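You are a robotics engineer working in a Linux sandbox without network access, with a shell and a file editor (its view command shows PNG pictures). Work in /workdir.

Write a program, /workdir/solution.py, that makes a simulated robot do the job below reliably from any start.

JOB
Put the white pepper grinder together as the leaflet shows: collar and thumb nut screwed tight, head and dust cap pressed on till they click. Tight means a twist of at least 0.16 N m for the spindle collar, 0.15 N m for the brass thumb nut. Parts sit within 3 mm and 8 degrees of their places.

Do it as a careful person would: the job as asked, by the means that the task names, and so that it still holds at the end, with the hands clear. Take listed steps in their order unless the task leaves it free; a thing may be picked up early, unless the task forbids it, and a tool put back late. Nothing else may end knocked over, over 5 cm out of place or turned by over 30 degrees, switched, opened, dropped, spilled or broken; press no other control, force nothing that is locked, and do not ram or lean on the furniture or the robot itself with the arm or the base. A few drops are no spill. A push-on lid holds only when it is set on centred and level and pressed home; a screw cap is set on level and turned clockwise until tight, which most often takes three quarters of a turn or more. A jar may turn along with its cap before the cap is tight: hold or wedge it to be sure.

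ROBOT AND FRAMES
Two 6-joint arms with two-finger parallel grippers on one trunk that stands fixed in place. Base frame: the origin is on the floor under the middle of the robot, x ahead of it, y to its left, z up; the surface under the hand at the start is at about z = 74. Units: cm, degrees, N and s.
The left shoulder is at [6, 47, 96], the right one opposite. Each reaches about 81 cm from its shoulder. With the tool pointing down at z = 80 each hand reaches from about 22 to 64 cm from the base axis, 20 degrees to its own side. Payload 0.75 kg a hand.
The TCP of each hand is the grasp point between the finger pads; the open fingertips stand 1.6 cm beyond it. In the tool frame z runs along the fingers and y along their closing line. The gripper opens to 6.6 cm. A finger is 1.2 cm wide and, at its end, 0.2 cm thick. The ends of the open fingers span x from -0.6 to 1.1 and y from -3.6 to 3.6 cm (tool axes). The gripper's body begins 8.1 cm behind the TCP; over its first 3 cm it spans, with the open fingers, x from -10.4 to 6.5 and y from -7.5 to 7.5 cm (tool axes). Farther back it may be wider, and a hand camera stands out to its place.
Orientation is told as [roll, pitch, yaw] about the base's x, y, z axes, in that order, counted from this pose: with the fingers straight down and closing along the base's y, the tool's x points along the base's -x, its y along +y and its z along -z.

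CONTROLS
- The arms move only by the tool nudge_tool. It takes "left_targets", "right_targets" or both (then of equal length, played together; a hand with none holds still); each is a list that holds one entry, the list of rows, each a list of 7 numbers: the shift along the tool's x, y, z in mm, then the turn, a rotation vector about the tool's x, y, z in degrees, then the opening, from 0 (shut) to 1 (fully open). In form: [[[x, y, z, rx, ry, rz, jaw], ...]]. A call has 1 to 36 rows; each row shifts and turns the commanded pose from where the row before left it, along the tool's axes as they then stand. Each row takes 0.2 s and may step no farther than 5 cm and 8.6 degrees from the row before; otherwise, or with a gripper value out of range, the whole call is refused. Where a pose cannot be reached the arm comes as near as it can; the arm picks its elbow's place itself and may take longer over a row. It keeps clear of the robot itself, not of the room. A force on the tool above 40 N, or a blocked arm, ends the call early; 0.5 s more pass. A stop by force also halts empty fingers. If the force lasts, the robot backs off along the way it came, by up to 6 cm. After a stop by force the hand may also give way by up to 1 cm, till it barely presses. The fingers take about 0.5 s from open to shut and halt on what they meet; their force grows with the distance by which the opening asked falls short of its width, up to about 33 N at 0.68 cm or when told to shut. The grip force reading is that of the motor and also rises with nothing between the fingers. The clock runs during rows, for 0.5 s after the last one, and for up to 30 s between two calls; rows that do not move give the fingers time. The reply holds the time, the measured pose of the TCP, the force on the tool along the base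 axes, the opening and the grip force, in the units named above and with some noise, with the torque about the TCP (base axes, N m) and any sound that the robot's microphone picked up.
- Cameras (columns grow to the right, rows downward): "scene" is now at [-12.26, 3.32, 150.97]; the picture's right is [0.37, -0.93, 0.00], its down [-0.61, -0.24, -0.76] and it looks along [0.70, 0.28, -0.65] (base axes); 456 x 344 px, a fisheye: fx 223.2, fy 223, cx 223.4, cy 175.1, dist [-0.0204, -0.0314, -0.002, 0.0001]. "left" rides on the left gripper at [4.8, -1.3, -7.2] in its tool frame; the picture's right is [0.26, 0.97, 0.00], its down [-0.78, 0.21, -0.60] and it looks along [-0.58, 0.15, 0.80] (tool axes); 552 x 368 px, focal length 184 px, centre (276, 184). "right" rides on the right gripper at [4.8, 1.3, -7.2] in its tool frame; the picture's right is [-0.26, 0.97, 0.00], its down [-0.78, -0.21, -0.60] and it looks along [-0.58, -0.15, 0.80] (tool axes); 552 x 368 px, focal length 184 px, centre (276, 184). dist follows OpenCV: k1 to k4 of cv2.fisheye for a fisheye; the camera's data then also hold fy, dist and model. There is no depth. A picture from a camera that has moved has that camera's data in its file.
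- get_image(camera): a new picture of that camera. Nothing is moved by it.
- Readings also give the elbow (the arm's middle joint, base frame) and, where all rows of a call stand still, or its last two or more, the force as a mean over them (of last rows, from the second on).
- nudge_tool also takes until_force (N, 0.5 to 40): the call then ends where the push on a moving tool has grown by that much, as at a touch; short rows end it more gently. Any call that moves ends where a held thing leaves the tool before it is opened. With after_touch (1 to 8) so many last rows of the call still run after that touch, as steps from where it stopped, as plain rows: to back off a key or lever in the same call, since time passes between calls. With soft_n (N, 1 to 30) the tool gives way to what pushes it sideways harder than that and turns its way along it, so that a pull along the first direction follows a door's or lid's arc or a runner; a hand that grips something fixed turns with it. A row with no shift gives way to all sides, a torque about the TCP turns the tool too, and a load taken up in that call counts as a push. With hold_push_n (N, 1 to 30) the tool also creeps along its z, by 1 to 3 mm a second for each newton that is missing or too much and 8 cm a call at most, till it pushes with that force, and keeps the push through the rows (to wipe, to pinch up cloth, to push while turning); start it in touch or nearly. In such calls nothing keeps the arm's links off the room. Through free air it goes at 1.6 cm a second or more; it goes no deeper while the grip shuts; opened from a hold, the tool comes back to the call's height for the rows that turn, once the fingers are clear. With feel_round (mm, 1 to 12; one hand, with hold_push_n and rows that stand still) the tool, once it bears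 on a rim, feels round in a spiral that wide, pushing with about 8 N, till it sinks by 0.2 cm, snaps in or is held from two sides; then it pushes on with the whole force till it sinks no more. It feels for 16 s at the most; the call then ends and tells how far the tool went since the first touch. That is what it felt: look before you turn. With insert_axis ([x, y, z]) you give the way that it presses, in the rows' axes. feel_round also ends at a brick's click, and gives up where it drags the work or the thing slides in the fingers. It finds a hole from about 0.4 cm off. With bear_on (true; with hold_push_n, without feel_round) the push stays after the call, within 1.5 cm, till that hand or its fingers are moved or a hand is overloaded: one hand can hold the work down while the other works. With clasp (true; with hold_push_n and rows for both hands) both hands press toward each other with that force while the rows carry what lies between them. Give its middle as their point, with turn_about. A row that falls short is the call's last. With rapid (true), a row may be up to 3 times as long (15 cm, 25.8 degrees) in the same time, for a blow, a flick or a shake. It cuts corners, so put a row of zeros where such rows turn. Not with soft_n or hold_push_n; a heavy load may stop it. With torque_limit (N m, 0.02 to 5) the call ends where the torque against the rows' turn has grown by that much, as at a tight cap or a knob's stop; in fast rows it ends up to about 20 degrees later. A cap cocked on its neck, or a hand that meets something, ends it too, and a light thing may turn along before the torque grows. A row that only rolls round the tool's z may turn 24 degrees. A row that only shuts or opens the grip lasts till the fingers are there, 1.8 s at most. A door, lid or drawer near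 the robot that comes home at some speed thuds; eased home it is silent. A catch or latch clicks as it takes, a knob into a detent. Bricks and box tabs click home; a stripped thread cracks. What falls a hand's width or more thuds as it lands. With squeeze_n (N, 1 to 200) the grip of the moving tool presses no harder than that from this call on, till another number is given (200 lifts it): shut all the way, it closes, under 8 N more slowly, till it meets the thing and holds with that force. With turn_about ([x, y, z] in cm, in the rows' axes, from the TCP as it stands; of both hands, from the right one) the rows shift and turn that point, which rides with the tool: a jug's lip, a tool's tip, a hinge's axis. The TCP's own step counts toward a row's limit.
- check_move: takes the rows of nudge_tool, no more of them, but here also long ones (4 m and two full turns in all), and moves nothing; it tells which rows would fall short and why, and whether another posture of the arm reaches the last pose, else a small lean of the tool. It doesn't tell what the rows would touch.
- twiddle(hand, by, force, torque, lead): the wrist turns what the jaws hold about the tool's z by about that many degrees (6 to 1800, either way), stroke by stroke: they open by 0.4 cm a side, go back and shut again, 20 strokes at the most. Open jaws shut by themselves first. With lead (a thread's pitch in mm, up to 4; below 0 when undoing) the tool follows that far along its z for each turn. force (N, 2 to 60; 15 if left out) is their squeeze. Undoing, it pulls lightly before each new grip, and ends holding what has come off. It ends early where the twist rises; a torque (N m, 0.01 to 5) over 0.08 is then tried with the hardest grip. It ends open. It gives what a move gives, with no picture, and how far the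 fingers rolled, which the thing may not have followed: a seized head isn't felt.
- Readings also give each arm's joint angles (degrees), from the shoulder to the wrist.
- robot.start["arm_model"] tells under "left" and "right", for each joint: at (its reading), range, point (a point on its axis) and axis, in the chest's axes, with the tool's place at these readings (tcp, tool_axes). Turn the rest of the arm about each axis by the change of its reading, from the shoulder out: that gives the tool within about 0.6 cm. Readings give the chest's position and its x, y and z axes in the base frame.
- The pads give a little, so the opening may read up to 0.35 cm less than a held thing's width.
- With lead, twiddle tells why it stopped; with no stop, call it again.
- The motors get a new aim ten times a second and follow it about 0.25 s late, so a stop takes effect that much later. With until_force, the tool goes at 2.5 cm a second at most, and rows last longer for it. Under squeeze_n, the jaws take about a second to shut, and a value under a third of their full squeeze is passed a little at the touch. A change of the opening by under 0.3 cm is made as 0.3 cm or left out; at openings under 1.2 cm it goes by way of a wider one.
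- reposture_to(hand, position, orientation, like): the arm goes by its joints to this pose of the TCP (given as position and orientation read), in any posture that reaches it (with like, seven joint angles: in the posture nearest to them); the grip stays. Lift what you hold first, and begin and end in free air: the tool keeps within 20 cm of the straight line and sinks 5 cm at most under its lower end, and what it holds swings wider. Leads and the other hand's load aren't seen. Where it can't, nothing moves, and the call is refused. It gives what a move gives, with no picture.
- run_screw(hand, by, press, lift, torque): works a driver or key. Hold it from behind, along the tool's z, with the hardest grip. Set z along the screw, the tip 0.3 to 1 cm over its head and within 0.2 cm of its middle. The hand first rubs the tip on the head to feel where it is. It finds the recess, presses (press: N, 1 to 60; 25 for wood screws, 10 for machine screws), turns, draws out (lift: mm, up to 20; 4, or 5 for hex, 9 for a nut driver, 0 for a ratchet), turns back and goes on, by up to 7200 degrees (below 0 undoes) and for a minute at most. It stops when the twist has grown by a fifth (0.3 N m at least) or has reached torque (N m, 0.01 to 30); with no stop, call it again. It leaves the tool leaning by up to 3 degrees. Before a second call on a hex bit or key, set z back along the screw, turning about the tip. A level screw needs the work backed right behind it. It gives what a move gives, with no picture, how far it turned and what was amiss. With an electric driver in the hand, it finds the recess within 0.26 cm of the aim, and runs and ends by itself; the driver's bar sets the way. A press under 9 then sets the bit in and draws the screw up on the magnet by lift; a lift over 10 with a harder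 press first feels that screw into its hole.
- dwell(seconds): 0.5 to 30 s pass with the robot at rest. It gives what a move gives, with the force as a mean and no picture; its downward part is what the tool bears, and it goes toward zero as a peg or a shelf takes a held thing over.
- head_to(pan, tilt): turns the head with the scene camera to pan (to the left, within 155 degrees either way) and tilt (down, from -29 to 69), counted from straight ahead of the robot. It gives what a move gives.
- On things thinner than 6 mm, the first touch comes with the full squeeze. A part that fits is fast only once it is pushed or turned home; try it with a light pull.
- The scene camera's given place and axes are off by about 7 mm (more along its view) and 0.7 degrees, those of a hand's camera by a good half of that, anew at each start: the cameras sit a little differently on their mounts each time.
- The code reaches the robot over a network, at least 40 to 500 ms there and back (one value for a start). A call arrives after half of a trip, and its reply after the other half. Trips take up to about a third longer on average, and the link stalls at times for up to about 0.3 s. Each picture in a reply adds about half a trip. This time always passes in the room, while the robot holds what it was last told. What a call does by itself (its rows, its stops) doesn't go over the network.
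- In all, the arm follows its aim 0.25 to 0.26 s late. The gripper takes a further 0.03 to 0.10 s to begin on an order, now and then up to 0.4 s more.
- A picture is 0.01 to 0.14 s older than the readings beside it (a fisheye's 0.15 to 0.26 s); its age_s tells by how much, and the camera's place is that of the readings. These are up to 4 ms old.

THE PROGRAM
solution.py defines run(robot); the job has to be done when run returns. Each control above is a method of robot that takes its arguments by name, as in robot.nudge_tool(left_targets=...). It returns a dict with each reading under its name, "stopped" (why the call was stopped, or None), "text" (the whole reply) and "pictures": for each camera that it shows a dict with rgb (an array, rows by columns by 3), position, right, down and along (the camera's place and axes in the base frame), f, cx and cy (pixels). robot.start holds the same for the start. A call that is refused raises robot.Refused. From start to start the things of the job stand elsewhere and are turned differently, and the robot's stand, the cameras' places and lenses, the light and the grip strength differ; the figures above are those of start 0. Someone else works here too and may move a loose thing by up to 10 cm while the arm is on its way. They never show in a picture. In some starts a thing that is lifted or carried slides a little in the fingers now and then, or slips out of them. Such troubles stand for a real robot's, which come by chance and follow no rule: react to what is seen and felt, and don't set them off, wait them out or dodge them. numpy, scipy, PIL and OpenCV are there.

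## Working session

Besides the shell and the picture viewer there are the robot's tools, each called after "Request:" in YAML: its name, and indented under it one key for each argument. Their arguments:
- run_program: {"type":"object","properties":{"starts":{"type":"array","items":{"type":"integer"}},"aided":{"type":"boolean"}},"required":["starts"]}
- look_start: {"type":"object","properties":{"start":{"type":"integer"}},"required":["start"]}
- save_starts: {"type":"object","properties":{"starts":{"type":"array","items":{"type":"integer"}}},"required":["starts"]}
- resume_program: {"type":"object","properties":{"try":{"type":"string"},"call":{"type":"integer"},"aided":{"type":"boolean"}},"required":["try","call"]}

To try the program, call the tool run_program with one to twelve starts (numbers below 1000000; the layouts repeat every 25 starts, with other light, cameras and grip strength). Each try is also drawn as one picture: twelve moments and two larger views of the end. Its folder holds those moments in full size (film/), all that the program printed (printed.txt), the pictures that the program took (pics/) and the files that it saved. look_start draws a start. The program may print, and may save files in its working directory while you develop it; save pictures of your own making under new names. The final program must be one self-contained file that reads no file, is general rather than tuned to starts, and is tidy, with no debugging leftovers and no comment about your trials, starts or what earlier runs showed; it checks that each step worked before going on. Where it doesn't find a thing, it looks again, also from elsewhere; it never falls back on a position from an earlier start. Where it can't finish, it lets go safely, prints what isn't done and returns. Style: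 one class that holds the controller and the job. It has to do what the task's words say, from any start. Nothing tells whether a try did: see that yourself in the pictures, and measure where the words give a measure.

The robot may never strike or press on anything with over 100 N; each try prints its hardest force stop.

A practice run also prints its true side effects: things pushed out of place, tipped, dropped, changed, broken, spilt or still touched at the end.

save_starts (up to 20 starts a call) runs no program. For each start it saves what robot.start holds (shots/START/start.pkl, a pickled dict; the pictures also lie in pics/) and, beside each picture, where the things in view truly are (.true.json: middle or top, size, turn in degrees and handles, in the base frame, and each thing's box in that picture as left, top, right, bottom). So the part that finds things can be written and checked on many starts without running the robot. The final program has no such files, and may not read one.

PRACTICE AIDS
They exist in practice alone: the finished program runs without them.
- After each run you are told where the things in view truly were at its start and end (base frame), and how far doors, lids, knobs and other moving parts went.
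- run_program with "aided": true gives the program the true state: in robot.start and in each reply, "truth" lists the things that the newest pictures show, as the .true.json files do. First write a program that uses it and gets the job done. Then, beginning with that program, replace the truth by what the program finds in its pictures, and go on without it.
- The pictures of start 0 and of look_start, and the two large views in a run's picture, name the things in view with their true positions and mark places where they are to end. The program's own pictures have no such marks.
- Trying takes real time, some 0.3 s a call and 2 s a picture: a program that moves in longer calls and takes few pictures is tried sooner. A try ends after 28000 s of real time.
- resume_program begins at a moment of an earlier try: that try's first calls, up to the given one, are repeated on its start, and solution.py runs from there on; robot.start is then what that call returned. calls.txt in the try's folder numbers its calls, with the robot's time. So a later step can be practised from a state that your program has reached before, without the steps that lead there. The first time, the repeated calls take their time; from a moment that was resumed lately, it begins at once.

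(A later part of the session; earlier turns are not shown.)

```bash
cd /workdir && cat dev/p3.py
```

```text
    def look(self, hand, seek=()):
        """Takes a picture and updates the parts in it; tells for each that should show whether it did.

        The parts to seek are searched for all over the picture if they are not at their places.
        """
        view = self.picture(hand)
        eye = self.camera(hand)[0][:3, 3]
        distance = {name: np.linalg.norm(self.pose(name)[:3, 3] - eye) for name in self.known() if name not in self.unsure}
        found = {}
        for name in sorted(distance, key=lambda name: (name in ("jar", "spring"), distance[name])):
            fit = distance[name] < 36 and self.measure(view, name)
            if fit:
                found[name] = self.accept(view, name, fit)
        if seek:
            self.map_rims(view)
        for name in seek:
            if not found.get(name):
                found[name] = self.discover(view, name)
        return found

    def accept(self, view, name, fit):
        """Takes a fit in, unless it is poor, far from the estimate, or has a part sunk into the stack."""
        if fit["quality"] - 0.008 * fit["surprise"] < LEAST_QUALITY.get(name, 0.33) or fit["surprise"] > 25:
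            return False
        blurry = name == "jar" or (name == "spring" and self.parent[name] == view["hand"])
        if not blurry and self.agreement(view, name, fit["pose"]).mean() < LEAST_AGREEMENT:
            return False
        before = self.state.copy(), self.cov.copy()
        self.absorb(*fit["update"])
        if self.parent[name] == "jar" and self.in_stack(name)[2] < HEIGHTS[name][1] - 0.45:
            self.state, self.cov = before
            return False
        return True

    def locate(self, view, name, pose):
        """Begins the estimate of a resting part with what a picture shows."""
        self.assume(name, pose, on_ground(pose, 0.15))
        fit = self.measure(view, name, spread=on_ground(pose, 0.15))
        self.loosen(name, on_ground(pose, 2))
        if fit and name not in self.unsure:
            self.absorb(*fit["update"])

    def discover(self, view, name):
        score, pose = self.spot(view, name)
        if score < (0.15 if name in self.unsure else LEAST_SCORE.get(name, 0.27)):
            return False
        self.locate(view, name, pose)
        return True

    def weigh(self, view, name, guess):
        """Fits a guess at how a part rests; gives the fitted pose, how clearly it shows, and its merit."""
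        quality, pose = self.measure_resting(view, name, guess)
        agreement = self.agreement(view, name, pose)
        merit = quality * agreement.mean() * len(agreement) ** 0.55
        return pose, quality * agreement.mean(), merit * (1 + 0.5 * self.hollow(view, name, pose) * (name == "cap"))

    def viewpoints(self, hand, name):
        """Three tool frames round a part, as low as the things about it allow."""
        middle, obstacles = waist(name, self.pose(name)), self.obstacles(name)
        for height in (7, 9, 12, 16, 20):
            tools = [leaning(middle + [0, 0, height], self.heading(hand, middle) + swing, 20 - abs(swing) / 6)
                     for swing in range(-70, 71, 10)]
            tools = [tool for tool in tools
                     if self.clearance(tool, FULL_OPENING, obstacles) > 1.2 and self.posture(hand, tool) is not None]
            if len(tools) > 3:
                return tools[0], tools[-1], tools[len(tools) // 2]
        return ()

    def inspect(self, hand, name):
        """Learns from three sides how a part that may have fallen rests; tells whether it is there at all."""
        place = self.footing(name)[:3, 3]
        guesses = ways_to_rest(name, place)
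        merits, clearest = np.zeros(len(guesses)), np.zeros(len(guesses))
        self.opening[hand] = FULL_OPENING
        for tool in self.viewpoints(hand, name):
            self.swing(hand, tool)
            view = self.picture(hand)
            poses, clarity, merit = zip(*(self.weigh(view, name, guess) for guess in guesses))
            merits, clearest = merits + merit, np.maximum(clearest, clarity)
        if clearest[merits.argmax()] < LEAST_CLARITY.get(name, 0.24):
            self.decoys.append(place[:2])
            return False
        self.unsure.discard(name)
        self.locate(view, name, poses[merits.argmax()])
        return True

    def overview(self, hand, place):
        """Brings a hand's camera over a place on the table."""
        yaw = self.heading(hand, place)
        self.opening[hand] = FULL_OPENING
        for back in (7, 11, 16, 22):
            tool = leaning(np.r_[place[:2], 93] - back * turn([0, 0, yaw])[:, 0], yaw, 18)
            if self.posture(hand, tool) is not None:
                return self.swing(hand, tool)

    def search(self, *names):
        """Looks for parts from one place after another, first where they were last."""
        places = [self.pose(name)[:2, 3] for name in names if name in self.parent]
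        places += [np.array([x, y * side], float) for x, y in SEARCH_PLACES for side in (1, -1)]
        for place in places:
            missing = [name for name in SEARCH_ORDER if name not in self.known() and name not in self.done[1:]]
            if not set(names) & set(missing):
                return
            hand = "left" if place[1] > 0 else "right"
            hand = OTHER[hand] if self.held(hand) else hand
            self.park(OTHER[hand])
            self.rise(hand)
            self.overview(hand, place)
            self.look(hand, seek=missing)

    def find(self, name):
        """Tells whether a part's place is known or can be found, be the part upright or not."""
        self.search(name)
        if name not in self.known():
            self.doubt(name)
            self.decoys.clear()
            self.search(name)
        return name in self.known()

    def doubt(self, name):
        """Notes that a part may have fallen over."""
        if TILTS[name]:
            self.unsure.add(name)

    # --------------------------------------------------------------- handling

    def grip_frame(self, name, yaw, lean, pose=None):
        """Tool frame that holds a part, where it is or at a given pose."""
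        _, tips, behind, _ = GRIPS[name]
        pose = self.pose(name) if pose is None else pose
        point = waist(name, pose)
        point[2] = max(point[2], lowest(name, pose) + tips + behind * np.cos(lean * RAD) + 0.5 * abs(np.sin(lean * RAD)))
        return leaning(point, yaw, lean) @ frame([-PAD_MIDDLE, 0, behind - FINGERTIP])

    def surface(self, names):
        """Points on the surfaces of parts."""
        return np.vstack([np.zeros((0, 3))] + [carry(self.pose(name), circle(radius, height, 12))
                                               for name in names for radius, height in SHAPES[name]["outline"]])

    def obstacles(self, name):
        """Points on everything that stands about, apart from a part and what it bears."""
        others = [other for other in self.known()
                  if name not in (other, self.root(other)) and self.parent[self.root(other)] is None]
        rims = PLAN[self.rims][::2]
        return np.vstack([self.surface(others), np.c_[rims, np.full(len(rims), TRAY_RIM)], ROBOT_FRONT])

    def clearance(self, tool, opening, points, ground=TRAY_RIM, fingers=True):
        """Least distance from the hand to the points, and from its body to the level of the ground."""
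        boxes = np.array(BODY_BOXES, float)
        bottom = tool[2, 3] + np.minimum(boxes[:, 0] * tool[2, :3], boxes[:, 1] * tool[2, :3]).sum(1).min()
        if fingers:
            finger = np.array(FINGER_BOXES) + [0, opening / 2, 0]
            boxes = np.vstack([boxes, finger, finger * [1, -1, 1]])
        outside = np.abs(carry(inverse(tool), points)[:, None] - boxes.mean(1)) - np.abs(boxes[:, 1] - boxes[:, 0]) / 2
        distance = np.linalg.norm(outside.clip(0), axis=2) + outside.max(2).clip(None, 0)
        return min(distance.min(), bottom - ground)

    def posture(self, hand, tool):
        """Joint angles for a tool frame with the forearm unrolled, if the arm need not stretch out for it."""
        heading = self.heading(hand, tool[:3, 3])
        radial = leaning(tool[:3, 3], heading, np.arccos(np.clip(-tool[2, 2], -1, 1)) / RAD)
        joints = np.array([-heading * SIDE[hand], 25, 85, 0, 45, 0])
        for pose in (radial, tool):
            solved = self.solve(hand, pose, joints)
            joints = joints if solved is None else solved
        return solved if solved is not None and solved[2] > 36 and abs(solved[3]) < 100 else None

    def goal(self, hand, tool):
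        joints = self.posture(hand, tool)
        if joints is None:
            raise Trouble(f"the {hand} hand cannot reach {np.round(tool[:3, 3])}")
        return joints

    def swing(self, hand, tool):
        """Moves an empty hand to a tool frame, over the top of whatever stands in the way."""
        obstacles = self.obstacles(None)
        way = [self.calibrated(hand, joints)[0] for joints in np.linspace(self.joints[hand], self.goal(hand, tool), 14)[1:-1]]
        if min(self.clearance(pose, self.opening[hand], obstacles, TABLE) for pose in way) < 0.7:
            self.rise(hand, CRUISE)
            self.sweep(hand, self.goal(hand, shifted(tool, [0, 0, max(0, CRUISE - tool[2, 3])])))
        self.sweep(hand, self.goal(hand, tool))

    def sweep(self, hand, goal):
        """Moves by the joints, so that the wrist may pass its straight position."""
        pitches = self.joints[hand][4], goal[4]
        if min(pitches) < 10 and max(pitches) > -10:
            self.reposture(hand, self.chain(hand, goal - self.play[hand][0])[0], goal)
        for step in (3.0, 1.5, 1.0):
            way = np.abs((goal - self.joints[hand]) * [1.3, 1.3, 1, 0.5, 0.5, 0.5]).max()
            if not self.follow(hand, np.linspace(self.joints[hand], goal, int(way / step) + 2)[1:]):
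                return
        raise Trouble(f"the {hand} arm is blocked")

    def rise(self, hand, height=86):
        """Draws a hand up out of whatever stands on the table."""
        tool = self.tool(hand)
        if tool[2, 3] < height - 1:
            self.move(hand, shifted(tool, [0, 0, height - tool[2, 3]]), step=1.2)

    def is_at(self, hand, tool):
        miss = inverse(self.tool(hand)) @ tool
        return np.linalg.norm(miss[:3, 3]) < 2 and np.linalg.norm(turn_vector(miss[:3, :3])) < 8

    def park(self, hand):
        tool = leaning([40, 19 * SIDE[hand], 93], -30 * SIDE[hand], 15)
        if not self.is_at(hand, tool):
            self.rise(hand)
            self.swing(hand, tool)

    def tumble(self, name, yaw, lean):
        """The lean that brings a part, gripped like this, nearest to upright, and the tilt that it then settles at."""
        ahead, _, up = turn([0, 0, -yaw]) @ self.pose(name)[:3, 2]
        for goal in (0, *TILTS[name]):
            for side in (1, -1):
                exact = lean + (np.arctan2(ahead, up) / RAD - side * goal + 180) % 360 - 180
                possible = np.clip(exact, min(TUMBLE_LEANS), max(TUMBLE_LEANS))
                if abs(possible - exact) < (14 if goal else 34):
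                    return possible, goal
        return lean, 180

    def grip_options(self, hand, name):
        """Headings and leans from which a part can be gripped, each with its cost."""
        pose = self.pose(name)
        heading = self.heading(hand, pose[:3, 3])
        yaws = heading + np.arange(-90, 91, 15)
        if lying(pose):
            yaws = np.arctan2(pose[1, 2], pose[0, 2]) / RAD + np.array([0, 180])
        leans = TUMBLE_LEANS if self.fallen(name) else JAR_LEANS if name == "jar" else LEANS
        for yaw in yaws:
            swing = abs((yaw - heading + 180) % 360 - 180)
            for rank, lean in enumerate(leans):
                left = self.tumble(name, yaw, lean)[1] if self.fallen(name) else 0
                yield swing / 60 + 0.2 * rank + left / 45, swing, yaw, lean

    def choose_grip(self, hand, name):
        """Heading and lean at which the open hand reaches a part with most room, if there are any."""
        obstacles = self.obstacles(name)
        own = self.surface([part for part in self.known() if name in (part, self.root(part))])
        ground = TRAY_RIM if lowest(name, self.pose(name)) > TABLE + 0.2 else TABLE
        options = []
        for cost, swing, yaw, lean in self.grip_options(hand, name):
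            tool = self.grip_frame(name, yaw, lean)
            way = [self.before_grip(name, tool, distance) for distance in (0, 2, 4, 7, 10)]
            room = min(self.clearance(pose, self.open_for(name), obstacles, ground) for pose in way)
            room = min(room, self.clearance(tool, 0, own, ground, fingers=False) + 0.5)
            options.append((cost - 2 * min(room, 1.2) - 6 * min(room, 0.3), room, swing, yaw, lean, way))
        for _, room, swing, yaw, lean, way in sorted(options, key=lambda option: option[0]):
            postures = [self.posture(hand, pose) if room > -0.35 else None for pose in (way[0], way[-1])]
            if all(joints is not None and (swing < 5 or abs(joints[4]) > 24) for joints in postures):
                return yaw, lean
        return None

    def before_grip(self, name, tool, distance):
        """The jar is approached along the fingers and from above, all else from straight above."""
        return shifted(tool, distance * (unit([0, 0, 0.3] - tool[:3, 2]) if name == "jar" else np.array([0, 0, 1])))

    def hold(self, hand, name):
        """Ties a part that has just been gripped to the tool, centred between the fingers."""
        tool, part = self.tool(hand), self.pose(name)
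        axis = unit(part[:3, 2] - tool[:3, 1] * (part[:3, 2] @ tool[:3, 1]))
        height = (tool[:3, 3] - part[:3, 3]) @ part[:3, 2]
        gripped = carry(part, [0, 0, height])
        gripped -= tool[:3, 1] * ((gripped - tool[:3, 3]) @ tool[:3, 1])
        axes = np.c_[np.cross(tool[:3, 1], axis), tool[:3, 1], axis]
        self.assume(name, frame(gripped - height * axis, axes), [0.15, 0.05, 0.15, 1.0, 3.0, 0], hand)

    def grips(self, hand, name):
        return abs(self.reading[hand + "_grip_width"] - GRIPS[name][0] + 0.2) < 0.45

    def lose(self, name, place):
        self.assume(name, frame([*place[:2], TABLE]), [3, 3, 0, 0, 0, 0])
        self.lost.add(name)

    def check_grip(self, hand):
        name = self.held(hand)
        if name and self.reading[hand + "_grip_width"] < GRIPS[name][0] - 0.75:
            if name != "jar" and np.hypot(*self.in_stack(name)[:2]) < 2:
                self.rest_on_stack(name)
            else:
                self.lose(name, self.pose(name)[:3, 3])
                self.doubt(name)
            raise Trouble(f"the {name} has slipped out of the hand")

    def open_for(self, name):
        return min(FULL_OPENING, GRIPS[name][0] + 1.6)

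    def take(self, hand, name):
        """Closes in on a part, seeing on the way that it is still there, and grips it."""
        self.opening[hand] = self.open_for(name)
        for _ in range(3):
            grip = self.choose_grip(hand, name)
            if not grip:
                return False
            above = self.before_grip(name, self.grip_frame(name, *grip), 10)
            if self.is_at(hand, above):
                break
            self.swing(hand, above)
            if not self.look(hand, seek=[] if self.parent[name] or self.fallen(name) else [name]).get(name):
                return False
        else:
            return False
        for distance, step, within in ((6, 1.5, None), (2.8, 1.0, 0.4), (0, 0.4, 0.15)):
            self.move(hand, self.before_grip(name, self.grip_frame(name, *grip), distance), step, within)
            if not self.look(hand).get(name, True) and distance:
                return False
        self.set_opening(hand, 0)
        if not self.grips(hand, name):
            self.set_opening(hand, self.open_for(name))
            self.doubt(name)
            return False
        self.hold(hand, name)
        return True

    def hand_for(self, name):
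        """The hand that holds a part, else a free one that can take it, by preference the nearer."""
        if self.parent[name] in HANDS:
            return self.parent[name]
        near = "left" if self.pose(name)[1, 3] > 0 else "right"
        hands = [hand for hand in (near, OTHER[near]) if not self.held(hand)]
        return next((hand for hand in hands if self.choose_grip(hand, name)), hands[0])

    def pick_up(self, hand, name):
        """Takes a part, after a closer look if it may have fallen; else gives it up as lost."""
        apart = {each: np.linalg.norm((self.pose(name) - self.tool(each))[:2, 3]) for each in HANDS}
        if name == "jar" or name in self.unsure or self.fallen(name) or apart[OTHER[hand]] < 24:
            self.park(OTHER[hand])
        if apart[hand] > 20 or self.tool(hand)[2, 2] > -0.6:
            self.park(hand)
        if not (self.inspect(hand, name) if name in self.unsure else self.take(hand, name)):
            self.lose(name, waist(name, self.pose(name)))
            if name in self.missed:
                self.doubt(name)
            self.missed.add(name)
            self.move(hand, self.before_grip(name, self.tool(hand), 5), step=1.0)

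    def fetch(self, name):
        """Gets a part into a hand, upright, looking for it anew whenever it is not where it was."""
        for _ in range(14):
            if not self.find(name):
                raise Trouble(f"the {name} is nowhere to be seen")
            hand = self.hand_for(name)
            if self.held(hand) != name:
                self.pick_up(hand, name)
            elif self.fallen(name):
                self.put_down(hand, name, self.free_spot(hand, name))
            else:
                return hand
        raise Trouble(f"the {name} cannot be picked up")

    def upright(self, hand, name, foot, yaw=None):
        """Pose and offset with which move() sets the footing of a held part level at this point."""
        offset = inverse(self.tool(hand)) @ self.footing(name)
        across = offset[:3, :3].T @ [0, 1, 0]
        offset = offset @ frame(axes=turn([0, 0, np.arctan2(-across[0], across[1]) / RAD]))
        return frame(foot, turn([0, 0, yaw_and_lean(self.tool(hand))[0] if yaw is None else yaw])), offset

    def bring(self, hand, name, foot, yaw=None, step=1.5, within=None):
        pose, offset = self.upright(hand, name, foot, yaw)
        self.move(hand, pose, step, within, offset)

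    def transport(self, hand, name, goal):
        """Carries a part to over a place, as low as the things on the way allow."""
        start, yaw = self.footing(name)[:3, 3], self.heading(hand, goal)
        offset, first = self.upright(hand, name, start)[1], yaw_and_lean(self.tool(hand))[0]
        first = yaw + (first - yaw + 180) % 360 - 180
        if name == "jar":
            yaw += first - self.heading(hand, start)
        obstacles = self.obstacles(name)
        for height in np.arange(TABLE + 1.6 if name == "jar" else TRAY_RIM + 1.3, 93, 1.0):
            feet = np.linspace([*start[:2], height], [*goal[:2], height], 12)
            room = min(self.clearance(frame(foot, turn([0, 0, angle])) @ inverse(offset), GRIPS[name][0], obstacles)
                       for foot, angle in zip(feet[1:], np.linspace(first, yaw, 12)[1:]))
            tall = obstacles[obstacles[:, 2] > height - 1.1]
            near = np.linalg.norm(tall[:, None, :2] - feet[1:, :2], axis=2) < SHAPES[name]["patch"][0] + 1.5
            if room > 1 and not near.any():
                break
        self.bring(hand, name, feet[0], step=0.6, within=0.4)
        self.bring(hand, name, feet[-1], yaw, step=1.0)

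    def lower(self, hand, name, foot):
        pose, offset = self.upright(hand, name, foot)
        return self.follow(hand, self.path(hand, pose, 0.25, offset), learn=False)

    def free_spot(self, hand, name):
        """A place on the bare table with room for the hand at all leans."""
        def room(place):
            tools = [leaning(place + [0, 0, 2.5], self.heading(hand, place), lean) for lean in TUMBLE_LEANS]
            return min(self.clearance(tool, FULL_OPENING, obstacles, TABLE) for tool in tools)

        obstacles = self.obstacles(name)
        places = [np.array([x, y * SIDE[hand], TABLE]) for x, y in FREE_SPOTS]
        return max(places, key=lambda place: min(room(place), 1))

    def touch_down(self, hand, name):
        """Lowers a held part until the table bears it, also if it has slid in the fingers."""
        start, way = self.tool(hand), lowest(name, self.pose(name)) - TABLE + 0.4
        for depth in np.linspace(max(way - 2.6, 0), way, int(min(way, 2.6) / 0.5) + 2)[1:]:
            path = self.path(hand, shifted(start, [0, 0, -depth]), 0.3, np.eye(4))
            if self.follow(hand, path, learn=False) or self.tool(hand)[2, 3] > start[2, 3] - depth + 0.7:
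                break
        self.press(hand, 0)

    def put_down(self, hand, name, place):
        """Sets a held part on the bare table, as near to upright as the wrist can turn it, and draws back."""
        self.transport(hand, name, place)
        if self.fallen(name):
            self.turn_over(hand, name, place)
        else:
            self.loosen(name, SLIDE)
            self.look(hand)
            self.bring(hand, name, [*place[:2], min(self.pose(name)[2, 3], TABLE + 2.4)], step=0.6)
        self.touch_down(hand, name)
        if name == "jar":
            self.stand(name)
        else:
            self.assume(name, resting(name, [*waist(name, self.pose(name))[:2], TABLE]), [1, 1, 0, 0, 0, 0])
            self.doubt(name)
        self.set_opening(hand, self.open_for(name))
        self.look(hand)
        self.move(hand, self.before_grip(name, self.tool(hand), 9), step=0.8)

    def turn_over(self, hand, name, place):
        """Tumbles a held part toward upright, a little above a place."""
        tool = self.tool(hand)
        yaw, lean = yaw_and_lean(tool)
        offset = frame(carry(inverse(tool), waist(name, self.pose(name))))
        goal = leaning(place + [0, 0, SHAPES[name]["patch"][0] + 2.4], yaw, self.tumble(name, yaw, lean)[0])
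        self.move(hand, goal, offset=offset)

    def press(self, hand, force, joints=None):
        """Aims the joints so that the hand stays at these angles, or where it is, and presses straight down."""
        joints = self.joints[hand] if joints is None else joints
        tool, per_joint, _ = self.calibrated(hand, joints)
        levers = -(per_joint[2] + np.cross(per_joint[3:].T, tool[:3, 3])[:, 2]) / RAD / 100
        middle, half = self.play[hand]
        aimed = joints - middle + force * levers / STIFFNESS
        aimed[1] += half[1] * np.sign(force)
        path = np.linspace(self.joints_for(hand, self.aim[hand], joints), aimed, 3)[1:]
        return self.send(hand, [self.chain(hand, joints)[0] for joints in path])

    def roll(self, hand, angle, step=7.5, **options):
        """Rolls the wrist, clockwise from above for a positive angle."""
        count = int(np.ceil(abs(angle) / step))
        start = self.aim[hand]
        return self.send(hand, [start @ frame(axes=turn([0, 0, angle * (i + 1) / count])) for i in range(count)], **options)
```

```bash
cd /workdir && cat dev/p4.py; cat dev/hook.py dev/full.py dev/res.py dev/tail.py dev/build.py
```

```text
    # -------------------------------------------------------------- the stack

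    def on_axis(self, height):
        return carry(self.pose("jar"), [0, 0, height])

    def in_stack(self, name):
        """Where a part's foot is in the jar's frame."""
        return carry(inverse(self.pose("jar")), self.pose(name)[:3, 3])

    def rest_on_stack(self, name):
        self.assume(name, self.pose("jar") @ frame([0, 0, HEIGHTS[name][0]]), [0.08, 0.08, 0.2, 2.5, 2.5, 0], "jar")
        self.unsure.discard(name)

    def sees_stack(self, hand):
        return any(seen for name, seen in self.look(hand).items() if self.root(name) == "jar")

    def side_frame(self, hand, height, lean, back):
        """Tool frame that points at the jar's axis from the side."""
        yaw = -75 * SIDE[hand]
        return leaning(self.on_axis(height) - back * turn([0, 0, yaw])[:, 0], yaw, lean)

    def watch(self, hand):
        """Stations a hand so that its camera sees the stack from the side."""
        tool = self.side_frame(hand, 12.5, 60, 10)
        if not self.is_at(hand, tool):
            self.opening[hand] = FULL_OPENING
            self.park(hand)
            self.swing(hand, tool)
        for spread in (0.4, 1.0):
            if self.sees_stack(hand):
                return
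            self.stand("jar", spread)
        if not self.sees_stack(hand):
            self.lost.add("jar")
            raise Trouble("the jar is not where it was")

    def place_jar(self):
        """Has the jar stand where both hands can work on it."""
        if "jar" in self.known() and not self.parent["jar"] and np.linalg.norm(self.on_axis(0) - WORK_SPOT) < 2.2:
            return
        hand = self.fetch("jar")
        self.put_down(hand, "jar", WORK_SPOT)
        standing = self.sees_stack(hand)
        self.park(hand)
        if not standing:
            self.lost.add("jar")
            raise Trouble("the jar is not seen standing")

    def see_held(self, hand, name):
        """Looks at a held part from both sides, allowing for more and more of a slide in the fingers."""
        for slide in (0.15, 1, 2.5):
            self.loosen(name, slide * SLIDE)
            if any([self.look(each).get(name) for each in (hand, OTHER[hand])]):
                return

    def align(self, hand, name, height):
        """Holds a part on the stack's axis at a height."""
        for _ in range(4):
            self.bring(hand, name, self.on_axis(height), step=0.5, within=0.08)
            self.see_held(hand, name)
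            if np.hypot(*self.in_stack(name)[:2]) < 0.09:
                return

    def sink(self, hand, name, height):
        """Lowers a part along the stack's axis; tells whether it got to the height."""
        self.lower(hand, name, self.on_axis(height - 0.15))
        if self.in_stack(name)[2] > height + 0.35:
            self.lower(hand, name, self.on_axis(height - 0.35))
            self.see_held(hand, name)
        return self.in_stack(name)[2] < height + 0.4

    def slide_on(self, hand, name):
        """Leads a part past the edges of the stack to where it rests; tells whether it got there."""
        rest = HEIGHTS[name][0]
        for entry in ENTRIES[name]:
            self.align(hand, name, entry + 0.45)
            if entry - rest > 1.5 and not self.sink(hand, name, entry - 0.7):
                return False
        return self.sink(hand, name, rest)

    def set_on(self, hand, name):
        """Carries a held part over the stack, sets it on and lets go."""
        above = ENTRIES[name][0] + 1.8
        if np.hypot(*self.in_stack(name)[:2]) > 3:
            beside = self.on_axis(above) + [8, 11 * SIDE[hand], 0]
            self.transport(hand, name, beside)
            self.watch(OTHER[hand])
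            self.bring(hand, name, beside)
            self.loosen(name, SLIDE)
            self.look(hand)
        for _ in range(3):
            self.bring(hand, name, self.on_axis(above), self.heading(hand, self.on_axis(0)), step=1.0)
            self.watch(OTHER[hand])
            self.loosen(name, SLIDE)
            self.see_held(hand, name)
            if self.slide_on(hand, name):
                break
            self.bring(hand, name, self.on_axis(above - 1.2), step=0.4)
            self.stand("jar")
        else:
            self.let_go(hand)
            raise Trouble(f"the {name} does not go on")
        self.press(hand, 0)
        self.rest_on_stack(name)
        self.set_opening(hand, self.open_for(name))
        self.stand("jar")
        self.draw_up(hand)

    def take_off(self, hand, name):
        """Lifts a part that sits badly off the stack, while the other hand holds the jar down."""
        self.hold_jar(OTHER[hand])
        if not self.take(hand, name):
            raise Trouble(f"the {name} cannot be taken off again")
        self.bring(hand, name, self.on_axis(ENTRIES[name][0] + 1.8), step=0.4)
        self.free_jar(OTHER[hand])

    def draw_up(self, hand):
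        """Lifts the open fingers straight up, clear of the stack."""
        tool = self.tool(hand)
        self.move(hand, shifted(tool, [0, 0, max(0, self.on_axis(SPINDLE_TOP + 4.2)[2] - tool[2, 3])]), step=0.7)

    def hover(self, hand, name, swing=0):
        """Brings a hand over the stack, as it would stand before gripping a part there."""
        yaw = self.heading(hand, self.on_axis(0)) + swing
        self.swing(hand, self.grip_frame(name, yaw, 20, frame(self.on_axis(SPINDLE_TOP + 3))))

    def sits(self, hand, name, low, high):
        """Looks whether a part on the stack stands straight, with its foot between these heights."""
        slack, tilt = SLACK.get(name, (0.3, 5))
        sightings = 0
        for swing, spread in SECOND_LOOKS:
            if swing is not None:
                self.hover(hand, name, swing)
            self.loosen(name, spread)
            if [self.look(each).get(name) for each in (hand, OTHER[hand])][0]:
                if self.pose(name)[2, 2] > np.cos(tilt * RAD) and low - slack < self.in_stack(name)[2] < high + slack:
                    return True
                sightings += 1
            if sightings > 1:
                break
        if not sightings:
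            self.lose(name, self.on_axis(0) + [5, 5 * SIDE[hand], 0])
            self.doubt(name)
            raise Trouble(f"the {name} is not on the grinder")
        return False

    def clicked(self):
        return any("snap" in sound or "click" in sound for sound in self.sounds)

    def push_home(self, hand, name):
        """Presses on a part's top with the fingertips, harder and harder, until it clicks."""
        def fingertips(gap):
            height = self.in_stack(name)[2] + np.max(SHAPES[name]["outline"], axis=0)[1] + gap
            tcp = self.on_axis(height + FINGERTIP)
            return leaning(tcp, self.heading(hand, tcp), 0) @ frame([-PAD_MIDDLE, 0, 0])

        self.opening[hand] = SNAP_FITS[name]
        self.move(hand, fingertips(1.3), step=1.0)
        self.look(hand)
        self.move(hand, fingertips(0.35), step=0.3, within=0.12)
        joints = self.path(hand, fingertips(0), 1, np.eye(4))[-1]
        for force in range(4, 30, 3):
            if self.press(hand, force, joints) or self.clicked():
                break
        self.press(hand, 0)
        self.stand("jar")
        self.draw_up(hand)
        self.loosen(name, [0.05, 0.05, 0.4, 2, 2, 0])

    # --------------------------------------------------------------- screwing

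    def hold_jar(self, hand):
        self.watch(hand)
        for back, rise, step in ((8, 2, 1.5), (4.4, 0.8, 0.7)):
            self.move(hand, self.side_frame(hand, 6.3 + rise, 85, back), step)
            self.look(hand)
        self.move(hand, self.side_frame(hand, 6.4, 85, 0.9), step=0.4, within=0.2)
        self.set_opening(hand, 0)
        if not self.grips(hand, "jar"):
            raise Trouble("the jar cannot be held")
        self.press(hand, 4)

    def free_jar(self, hand):
        self.press(hand, 0)
        self.set_opening(hand, FULL_OPENING)
        self.stand("jar")
        self.move(hand, shifted(self.tool(hand) @ frame([0, 0, -7]), [0, 0, 1.5]), step=0.7)
        self.move(hand, self.side_frame(hand, 12.5, 60, 10), step=1.5)

    def screwing_frame(self, hand, name, rise, offset):
        """Upright tool frame round a part, at the heading that the hand has."""
        tcp = self.pose(name)[:3, 3] + [0, 0, GRIPS[name][1] + FINGERTIP + rise]
        return leaning(tcp, yaw_and_lean(self.tool(hand))[0], 0) @ frame([-offset, 0, 0])

    def twist(self, hand):
        return self.reading[hand + "_torque"][2]

    def tighten(self, hand, name, idle, room):
        """Turns on in small steps till the twist is firm; gives the highest twist that two steps in a row had."""
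        twists, peak = [0], 0
        for count in range(min(16, int(room / 3))):
            self.roll(hand, 3)
            if not self.grips(hand, name):
                break
            twists.append(self.twist(hand) - idle)
            peak = max(peak, min(twists[-2:]))
            if peak > FIRM_TWIST or (count > 4 and max(twists[-4:]) < 0.06):
                break
        return peak

    def screw(self, hand, name):
        """Screws a part down stroke by stroke while the other hand holds the jar."""
        stroke, most = THREADS[name]
        first = 160 if hand == "left" else 160 - stroke
        self.hold_jar(OTHER[hand])
        self.opening[hand] = self.open_for(name)
        self.move(hand, self.screwing_frame(hand, name, 1.6, 0.1), step=1.0)
        turned, idle, peaks = 0, [0.05], []
        while not peaks or (peaks[-1] < FIRM_TWIST and sum(peak > LEAST_TWIST for peak in peaks) < 3):
            if turned > most or len(peaks) > 12:
                raise Trouble(f"the {name} does not get tight")
            self.roll(hand, SIDE[hand] * (self.joints[hand][5] - first))
            self.loosen("jar", [0.1, 0.1, 0.02, 0.1, 0.1, 0])
            self.loosen(name, [0, 0, 0.1, 0, 0, 0])
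            self.look(hand)
            seating = bool(peaks) and peaks[-1] > 0.08
            self.move(hand, self.screwing_frame(hand, name, 0, PAD_MIDDLE if seating else 0.15), step=0.4, within=0.12)
            self.press(hand, 0)
            self.set_opening(hand, 0)
            if self.grips(hand, name):
                self.press(hand, 3)
                if seating or self.roll(hand, stroke, step=6, torque_limit=0.12) or self.twist(hand) > np.median(idle) + 0.1:
                    room = stroke + 12 - abs(self.joints[hand][5] - first)
                    peaks.append(self.tighten(hand, name, np.median(idle), room))
                else:
                    idle.append(self.twist(hand))
            turned += max(30, abs(self.joints[hand][5] - first))
            self.press(hand, 0)
            self.set_opening(hand, self.open_for(name))
        self.loosen(name, [0, 0, 0.15, 0, 0, 0])
        self.draw_up(hand)
        self.free_jar(OTHER[hand])

    # ---------------------------------------------------------------- the job

    def survey(self):
        """Calibrates both hand cameras and looks for all parts."""
        for hand in HANDS:
            self.sync(hand)
        for hand in HANDS:
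            self.overview(hand, np.array([55, 24 * SIDE[hand]]))
            self.calibrate_mount(self.picture(hand))
        self.search(*SHAPES)

    def mount(self, name):
        """Gets a part to rest on the stack, and a hand to stand over it; gives that hand."""
        if not self.find(name):
            # If it is not on the table, it can only be on the stack.
            self.rest_on_stack(name)
        hand = self.hand_for(name)
        self.watch(OTHER[hand])
        if self.parent[name] == "jar":
            self.opening[hand] = self.open_for(name)
            self.hover(hand, name)
        else:
            hand = self.fetch(name)
            self.sounds.clear()
            self.set_on(hand, name)
        rest, home = HEIGHTS[name]
        if not self.sits(hand, name, home, rest):
            self.take_off(hand, name)
            self.set_on(hand, name)
            if not self.sits(hand, name, home, rest):
                raise Trouble(f"the {name} does not sit straight")
        return hand

    def fit(self, name):
        """One step of the leaflet."""
        self.place_jar()
        if name == "jar":
            return
        hand, home = self.mount(name), HEIGHTS[name][1]
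        if name in THREADS:
            self.screw(hand, name)
        elif name in SNAP_FITS and not self.clicked():
            self.push_home(hand, name)
            if not self.clicked():
                self.take_off(hand, name)
                self.let_go(hand)
                raise Trouble(f"the {name} has not clicked")
        if (name in THREADS or name in SNAP_FITS) and not self.sits(hand, name, home, home):
            raise Trouble(f"the {name} is not home")
        self.park(hand)

    def clear_hand(self, hand):
        """Draws a hand back from the stack and lets go of it; a part that is being carried is kept."""
        tool = self.tool(hand)
        near = "jar" in self.parent and np.linalg.norm((tool[:3, 3] - self.on_axis(0))[:2]) < 7
        self.sync(hand)
        if not self.held(hand):
            self.set_opening(hand, FULL_OPENING)
        if near and not self.held(hand) and tool[2, 2] > -0.4:
            self.free_jar(hand)
        elif near and self.held(hand) != "jar":
            self.draw_up(hand)
        if not self.held(hand):
            self.park(hand)

    def let_go(self, hand):
        """Stands whatever a hand still holds on the table, and parks the hand."""
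        name = self.held(hand)
        if name:
            self.put_down(hand, name, WORK_SPOT if name == "jar" else self.free_spot(hand, name))
        self.park(hand)

    def attempt(self, step, *arguments):
        """Runs a step; tells whether it worked."""
        try:
            step(*arguments)
        except (Trouble, self.robot.Refused) as trouble:
            print(trouble)
            return False
        return True

    def persist(self, step, *arguments):
        """Tries a step several times, with the hands cleared in between; tells whether it worked."""
        for _ in range(5):
            if self.attempt(step, *arguments):
                return True
            for hand in sorted(HANDS, key=lambda hand: self.tool(hand)[2, 2]):
                self.attempt(self.clear_hand, hand)
        return False

    def assemble(self):
        if self.persist(self.survey):
            for name in SHAPES:
                if not self.persist(self.fit, name):
                    break
                self.done.append(name)
        for hand in HANDS:
            self.persist(self.let_go, hand)
        missing = [name for name in SHAPES if name not in self.done]
        print("Not done: " + ", ".join(missing) if missing else "The grinder is assembled.")

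import pickle, time, sys
np.set_printoptions(precision=2, suppress=True, linewidth=200)
class Logged:
    def __init__(s, robot):
        s.r = robot; s.start = robot.start; s.Refused = robot.Refused; s.log = [('start', {}, robot.start)]; s.truth = {}; s.note(robot.start)
    def note(s, o):
        for t in o.get('truth') or []: s.truth[t['name']] = t
    def __getattr__(s, n):
        def f(**k):
            o = getattr(s.r, n)(**k); s.log.append((n, k, o)); s.note(o); return o
        return f
    def save(s):
        pickle.dump(s.log, open('log.pkl', 'wb'))
NAMES={'spindle collar':'collar','ring burr':'ring','cone burr':'cone','coil spring':'spring','grinder head':'head','brass thumb nut':'nut','dust cap':'cap','white pepper jar':'jar'}
class Dev(GrinderAssembly):
    pics=0; base=0
    def true(s,n):
        for k,t in s.robot.truth.items():
            if NAMES.get(k)==n: return np.r_[t['centre'][:2],t['foot_top_z'][0]],t['tilt'],t['yaw'],t['foot_top_z'][1]
    def picture(s,hand):
        s.view=super().picture(hand); s.view['fits']={}; return s.view
    def measure(s,view,name,pose=None,spread=None):
        f=super().measure(view,name,pose,spread)
        if f and pose is None: view['fits'][name]=f
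        return f
    def snap(s):
        return pickle.dumps({k:v for k,v in s.__dict__.items() if k not in('robot','solid','rims','finger','view','snaps')})
    def look(s,hand,seek=()):
        d=s.snap(); f=super().look(hand,seek); s.shot(s.view); s.keep(d,hand,seek,f,sys._getframe(1).f_code.co_name,sys._getframe(2).f_code.co_name)
        s.log('look',hand,'v%d'%(s.pics-1),' '.join('%s%s %.2f/%.0f/%.2f'%('' if f.get(n) else '!',n,x['quality'],x['surprise'],x.get('agree',0)) for n,x in s.view['fits'].items())); return f
    def spot(s,view,name):
        o=super().spot(view,name); t=s.true(name); s.log('spot',name,'%.2f'%o[0],o[1] is not None and o[1][:3,3],t and t[:2]); return o
    def log(s,*a):
        with open('trace.txt','a') as f: print('c%d'%s.ncall(),*a,file=f)
    def rel(s,n):
        a,b=s.true(n),s.true('jar')
        return (a[0]-b[0],a[1],'jar',b[0],b[1]) if a and b else None
    def call(s,control,**k):
        o=super().call(control,**k); e=s.extra()
        if e or o['stopped']: s.log('EVENT',control,[x for x in k if x.endswith('targets')],e,o['left_force'],o['right_force'])
        return o
    def attempt(s,step,*a):
        o=super().attempt(step,*a)
        if not o: s.log('TROUBLE in',step.__name__,a); print('  at c%d'%s.ncall())
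        return o
    def fit(s,n):
        s.check(n+str(s.ncall()),False); s.log('=== FIT',n); super().fit(n); s.log('=== DONE',n,s.rel(n))
    def take(s,h,n):
        o=super().take(h,n); t=s.true(n); s.log('take',h,n,o,s.reading[h+'_grip_width'],s.reading[h+'_grip_force'],s.pose(n)[:3,3],t and t[:2]); return o
    def choose_grip(s,*a):
        o=super().choose_grip(*a); s.log('grip',a[:2],o and np.array(o[:2])); return o
    def inspect(s,h,n):
        s.ws=[]; o=super().inspect(h,n); P=s.pose(n); k=len(ways_to_rest(n,[0,0,0])); W=np.array(s.ws).reshape(-1,k,2); M=W[...,1].sum(0); b=M.argmax()
        s.log('inspect',h,n,o,'views',len(W),'tilt %.0f yaw %.0f'%(np.arccos(P[2,2])/RAD,np.arctan2(P[1,2],P[0,2])/RAD),waist(n,P),'clar',W[:,b,0],'merits',M.round(1),'TRUE',s.true(n)); s.shot(s.view); return o
    def weigh(s,v,n,q):
        if not len(s.ws)%len(ways_to_rest(n,[0,0,0])): s.keep(s.snap(),v['hand'],(),{},'inspect','')
        o=super().weigh(v,n,q); s.ws.append(o[1:]); return o
    def rise(s,h,*a):
        if a: s.log('DETOUR',h,sys._getframe(2).f_code.co_name)
        super().rise(h,*a)
    def keep(s,d,hand,seek,f,by,by2):
        o=[e for e in s.robot.log if e[0]=='get_image'][-1][2]['pictures'][hand]
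        with open('snaps.bin','ab') as file: pickle.dump(dict(state=d,hand=hand,seek=list(seek),png=cv2.imencode('.png',np.asarray(o['rgb']))[1],shot={a:b for a,b in o.items() if a!='rgb'},call=s.ncall(),v=s.pics-1,truth=dict(s.robot.truth),found=f,by=by,by2=by2,tag=getattr(s,'tag',None)),file)
    def accept(s,v,n,f):
        f['agree']=s.agreement(v,n,f['pose']).mean() if n!='jar' else 0; return super().accept(v,n,f)
    def align(s,h,n,z):
        super().align(h,n,z); s.log('aligned',n,s.in_stack(n),s.rel(n))
    def lower(s,h,n,foot):
        o=super().lower(h,n,foot); s.log('lower',n,'to %.2f'%(foot[2]-74),s.in_stack(n),s.reading[h+'_force']); return o
    def push_home(s,h,n):
        c=len(s.robot.log); super().push_home(h,n); F=[o[h+'_force'] for m,k,o in s.robot.log[c:] if m=='nudge_tool']
        s.log('push',n,s.clicked(),F); s.note('%s:%s%.0f'%(n,'snap' if s.clicked() else 'NOSNAP',max(f[2] for f in F)))
    def sits(s,h,n,*z):
        o=None
        try: o=super().sits(h,n,*z); return o
        finally: s.log('sits',n,o,z,s.in_stack(n),'tilt %.0f'%(np.arccos(min(1,s.pose(n)[2,2]))/RAD),s.rel(n))
    def note(s,t): s.__dict__.setdefault('notes',[]).append(t)
    def tighten(s,h,n,idle,room):
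        c=len(s.robot.log); p=super().tighten(h,n,idle,room)
        s.log('tighten',n,'idle %.2f peak %.2f'%(idle,p),[(o[h+'_torque'][2],o[OTHER[h]+'_torque'][2],o[h+'_grip_width']) for _,_,o in s.robot.log[c:]]); s.note('%s:%.2f'%(n,p)); return p
    def screwing_frame(s,h,n,*a):
        a1,b=s.true(n),s.true('jar'); s.log('stroke',n,s.in_stack(n),s.rel(n),a1 and b and (a1[2]-b[2]+180)%360-180); return super().screwing_frame(h,n,*a)
    def shot(s,v):
        sc=2; im=cv2.resize(np.clip(v['rgb'],0,255).astype('u1')[...,::-1],None,fx=sc,fy=sc,interpolation=cv2.INTER_CUBIC)
        for n in s.known():
            if np.linalg.norm(s.relation(v['hand'],n)[0][:3,3])>36: continue
            X,_=s.edges(v,n,s.pose(n))
            if len(X):
                for u in (project(v,carry(s.relation(v['hand'],n)[0],X))[0]+.5)*sc: im[int(u[1]),int(u[0])]=(0,255,255)
        im=im[::-1,::-1].copy()
        txt='%d %s c%d '%(s.pics,v['hand'],s.ncall())+' '.join('%s %.2f/%.0f'%(n,f['quality'],f['surprise']) for n,f in v.get('fits',{}).items())
        cv2.putText(im,txt,(160,190),0,.55,(0,255,0),1); cv2.imwrite('v%03d.jpg'%s.pics,im,[cv2.IMWRITE_JPEG_QUALITY,93]); s.pics+=1
    def ncall(s): return s.base+len(s.robot.log)-1
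    def check(s,tag,say=True):
        d={k:v for k,v in s.__dict__.items() if k not in('robot','view')}; d['base']=s.ncall()
        pickle.dump((d,s.robot.truth),open('ck_%s.pkl'%tag,'wb'))
        if say: print('CK',tag,s.ncall())
    @staticmethod
    def restore(r,path):
        g=Dev.__new__(Dev); d,t=pickle.load(open('/workdir/runs/'+path,'rb')); g.__dict__.update(d); g.robot=r; g.finger=ConvexHull(FINGER_HULL).equations; g.__dict__.setdefault('rims',np.zeros(PLAN.shape[:2],bool)); g.lens=g.__dict__.pop('mount',None) or g.lens; r.truth={**t,**r.truth}; return g
    def report(s,tag,*names):
        o=s.reading; out=[tag,'c%d v%d'%(s.ncall(),s.pics-1)]
        for n in names:
            P=s.pose(n); t=s.true(n); out.append('%s est %s tilt %s true %s %s yaw %s'%(n,P[:3,3],np.round(P[:2,2]/RAD,1),t[0],t[1],t[2]) if t else n+' ?')
        print(*out)
    def state_line(s,h):
        o=s.reading; print('  ',h[0],'tcp',s.tool(h)[:3,3],'F',o[h+'_force'],'T',o[h+'_torque'],'w',o[h+'_grip_width'],o[h+'_grip_force'],'stop',o['stopped'],s.extra())
    def extra(s):
        return [l for l in s.reading['text'].split('\n') if not l.startswith(('stops so far','left_','right_','time:','chest','head pan','left joints','right joints'))]
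def run(robot):
    r = Logged(robot); g = Dev(r)
    try: g.assemble()
    finally:
        r.log=[(n,k,{a:b for a,b in o.items() if a!='pictures'} if i>40 else o) for i,(n,k,o) in enumerate(r.log)]; r.save()
        print(*getattr(g,'notes',[]),'grip',max(o.get('left_grip_force',0) for _,_,o in r.log))
def run(robot):
    r = Logged(robot); g = Dev.restore(r,CK)
    try:
        for n in SHAPES:
            if n not in g.done:
                assert g.persist(g.fit,n); g.done.append(n)
    finally:
        r.log=[(n,k,{a:b for a,b in o.items() if a!='pictures'}) for i,(n,k,o) in enumerate(r.log)]; r.save()
        print(*getattr(g,'notes',[]),'grip',max(o.get('left_grip_force',0) for _,_,o in r.log))


def run(robot):
    GrinderAssembly(robot).assemble()
import sys,os
D='/workdir/dev/'
rd=lambda n: open(D+n+'.py').read()
core=rd('p1').replace('#@SHAPES\n',rd('p0')+'\n')+''.join(rd(p) for p in ('p2','p3','p4') if os.path.exists(D+p+'.py'))
open(D+'core.py','w').write(core)
if len(sys.argv)>1:
    open('/workdir/solution.py','w').write(core+(rd('tail') if sys.argv[1]=='final' else rd('hook')+''.join(rd(a) for a in sys.argv[1:])))
```

```bash
cd /workdir && python dev/build.py full && python -c "import solution" && echo ok
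```

```text
ok
```

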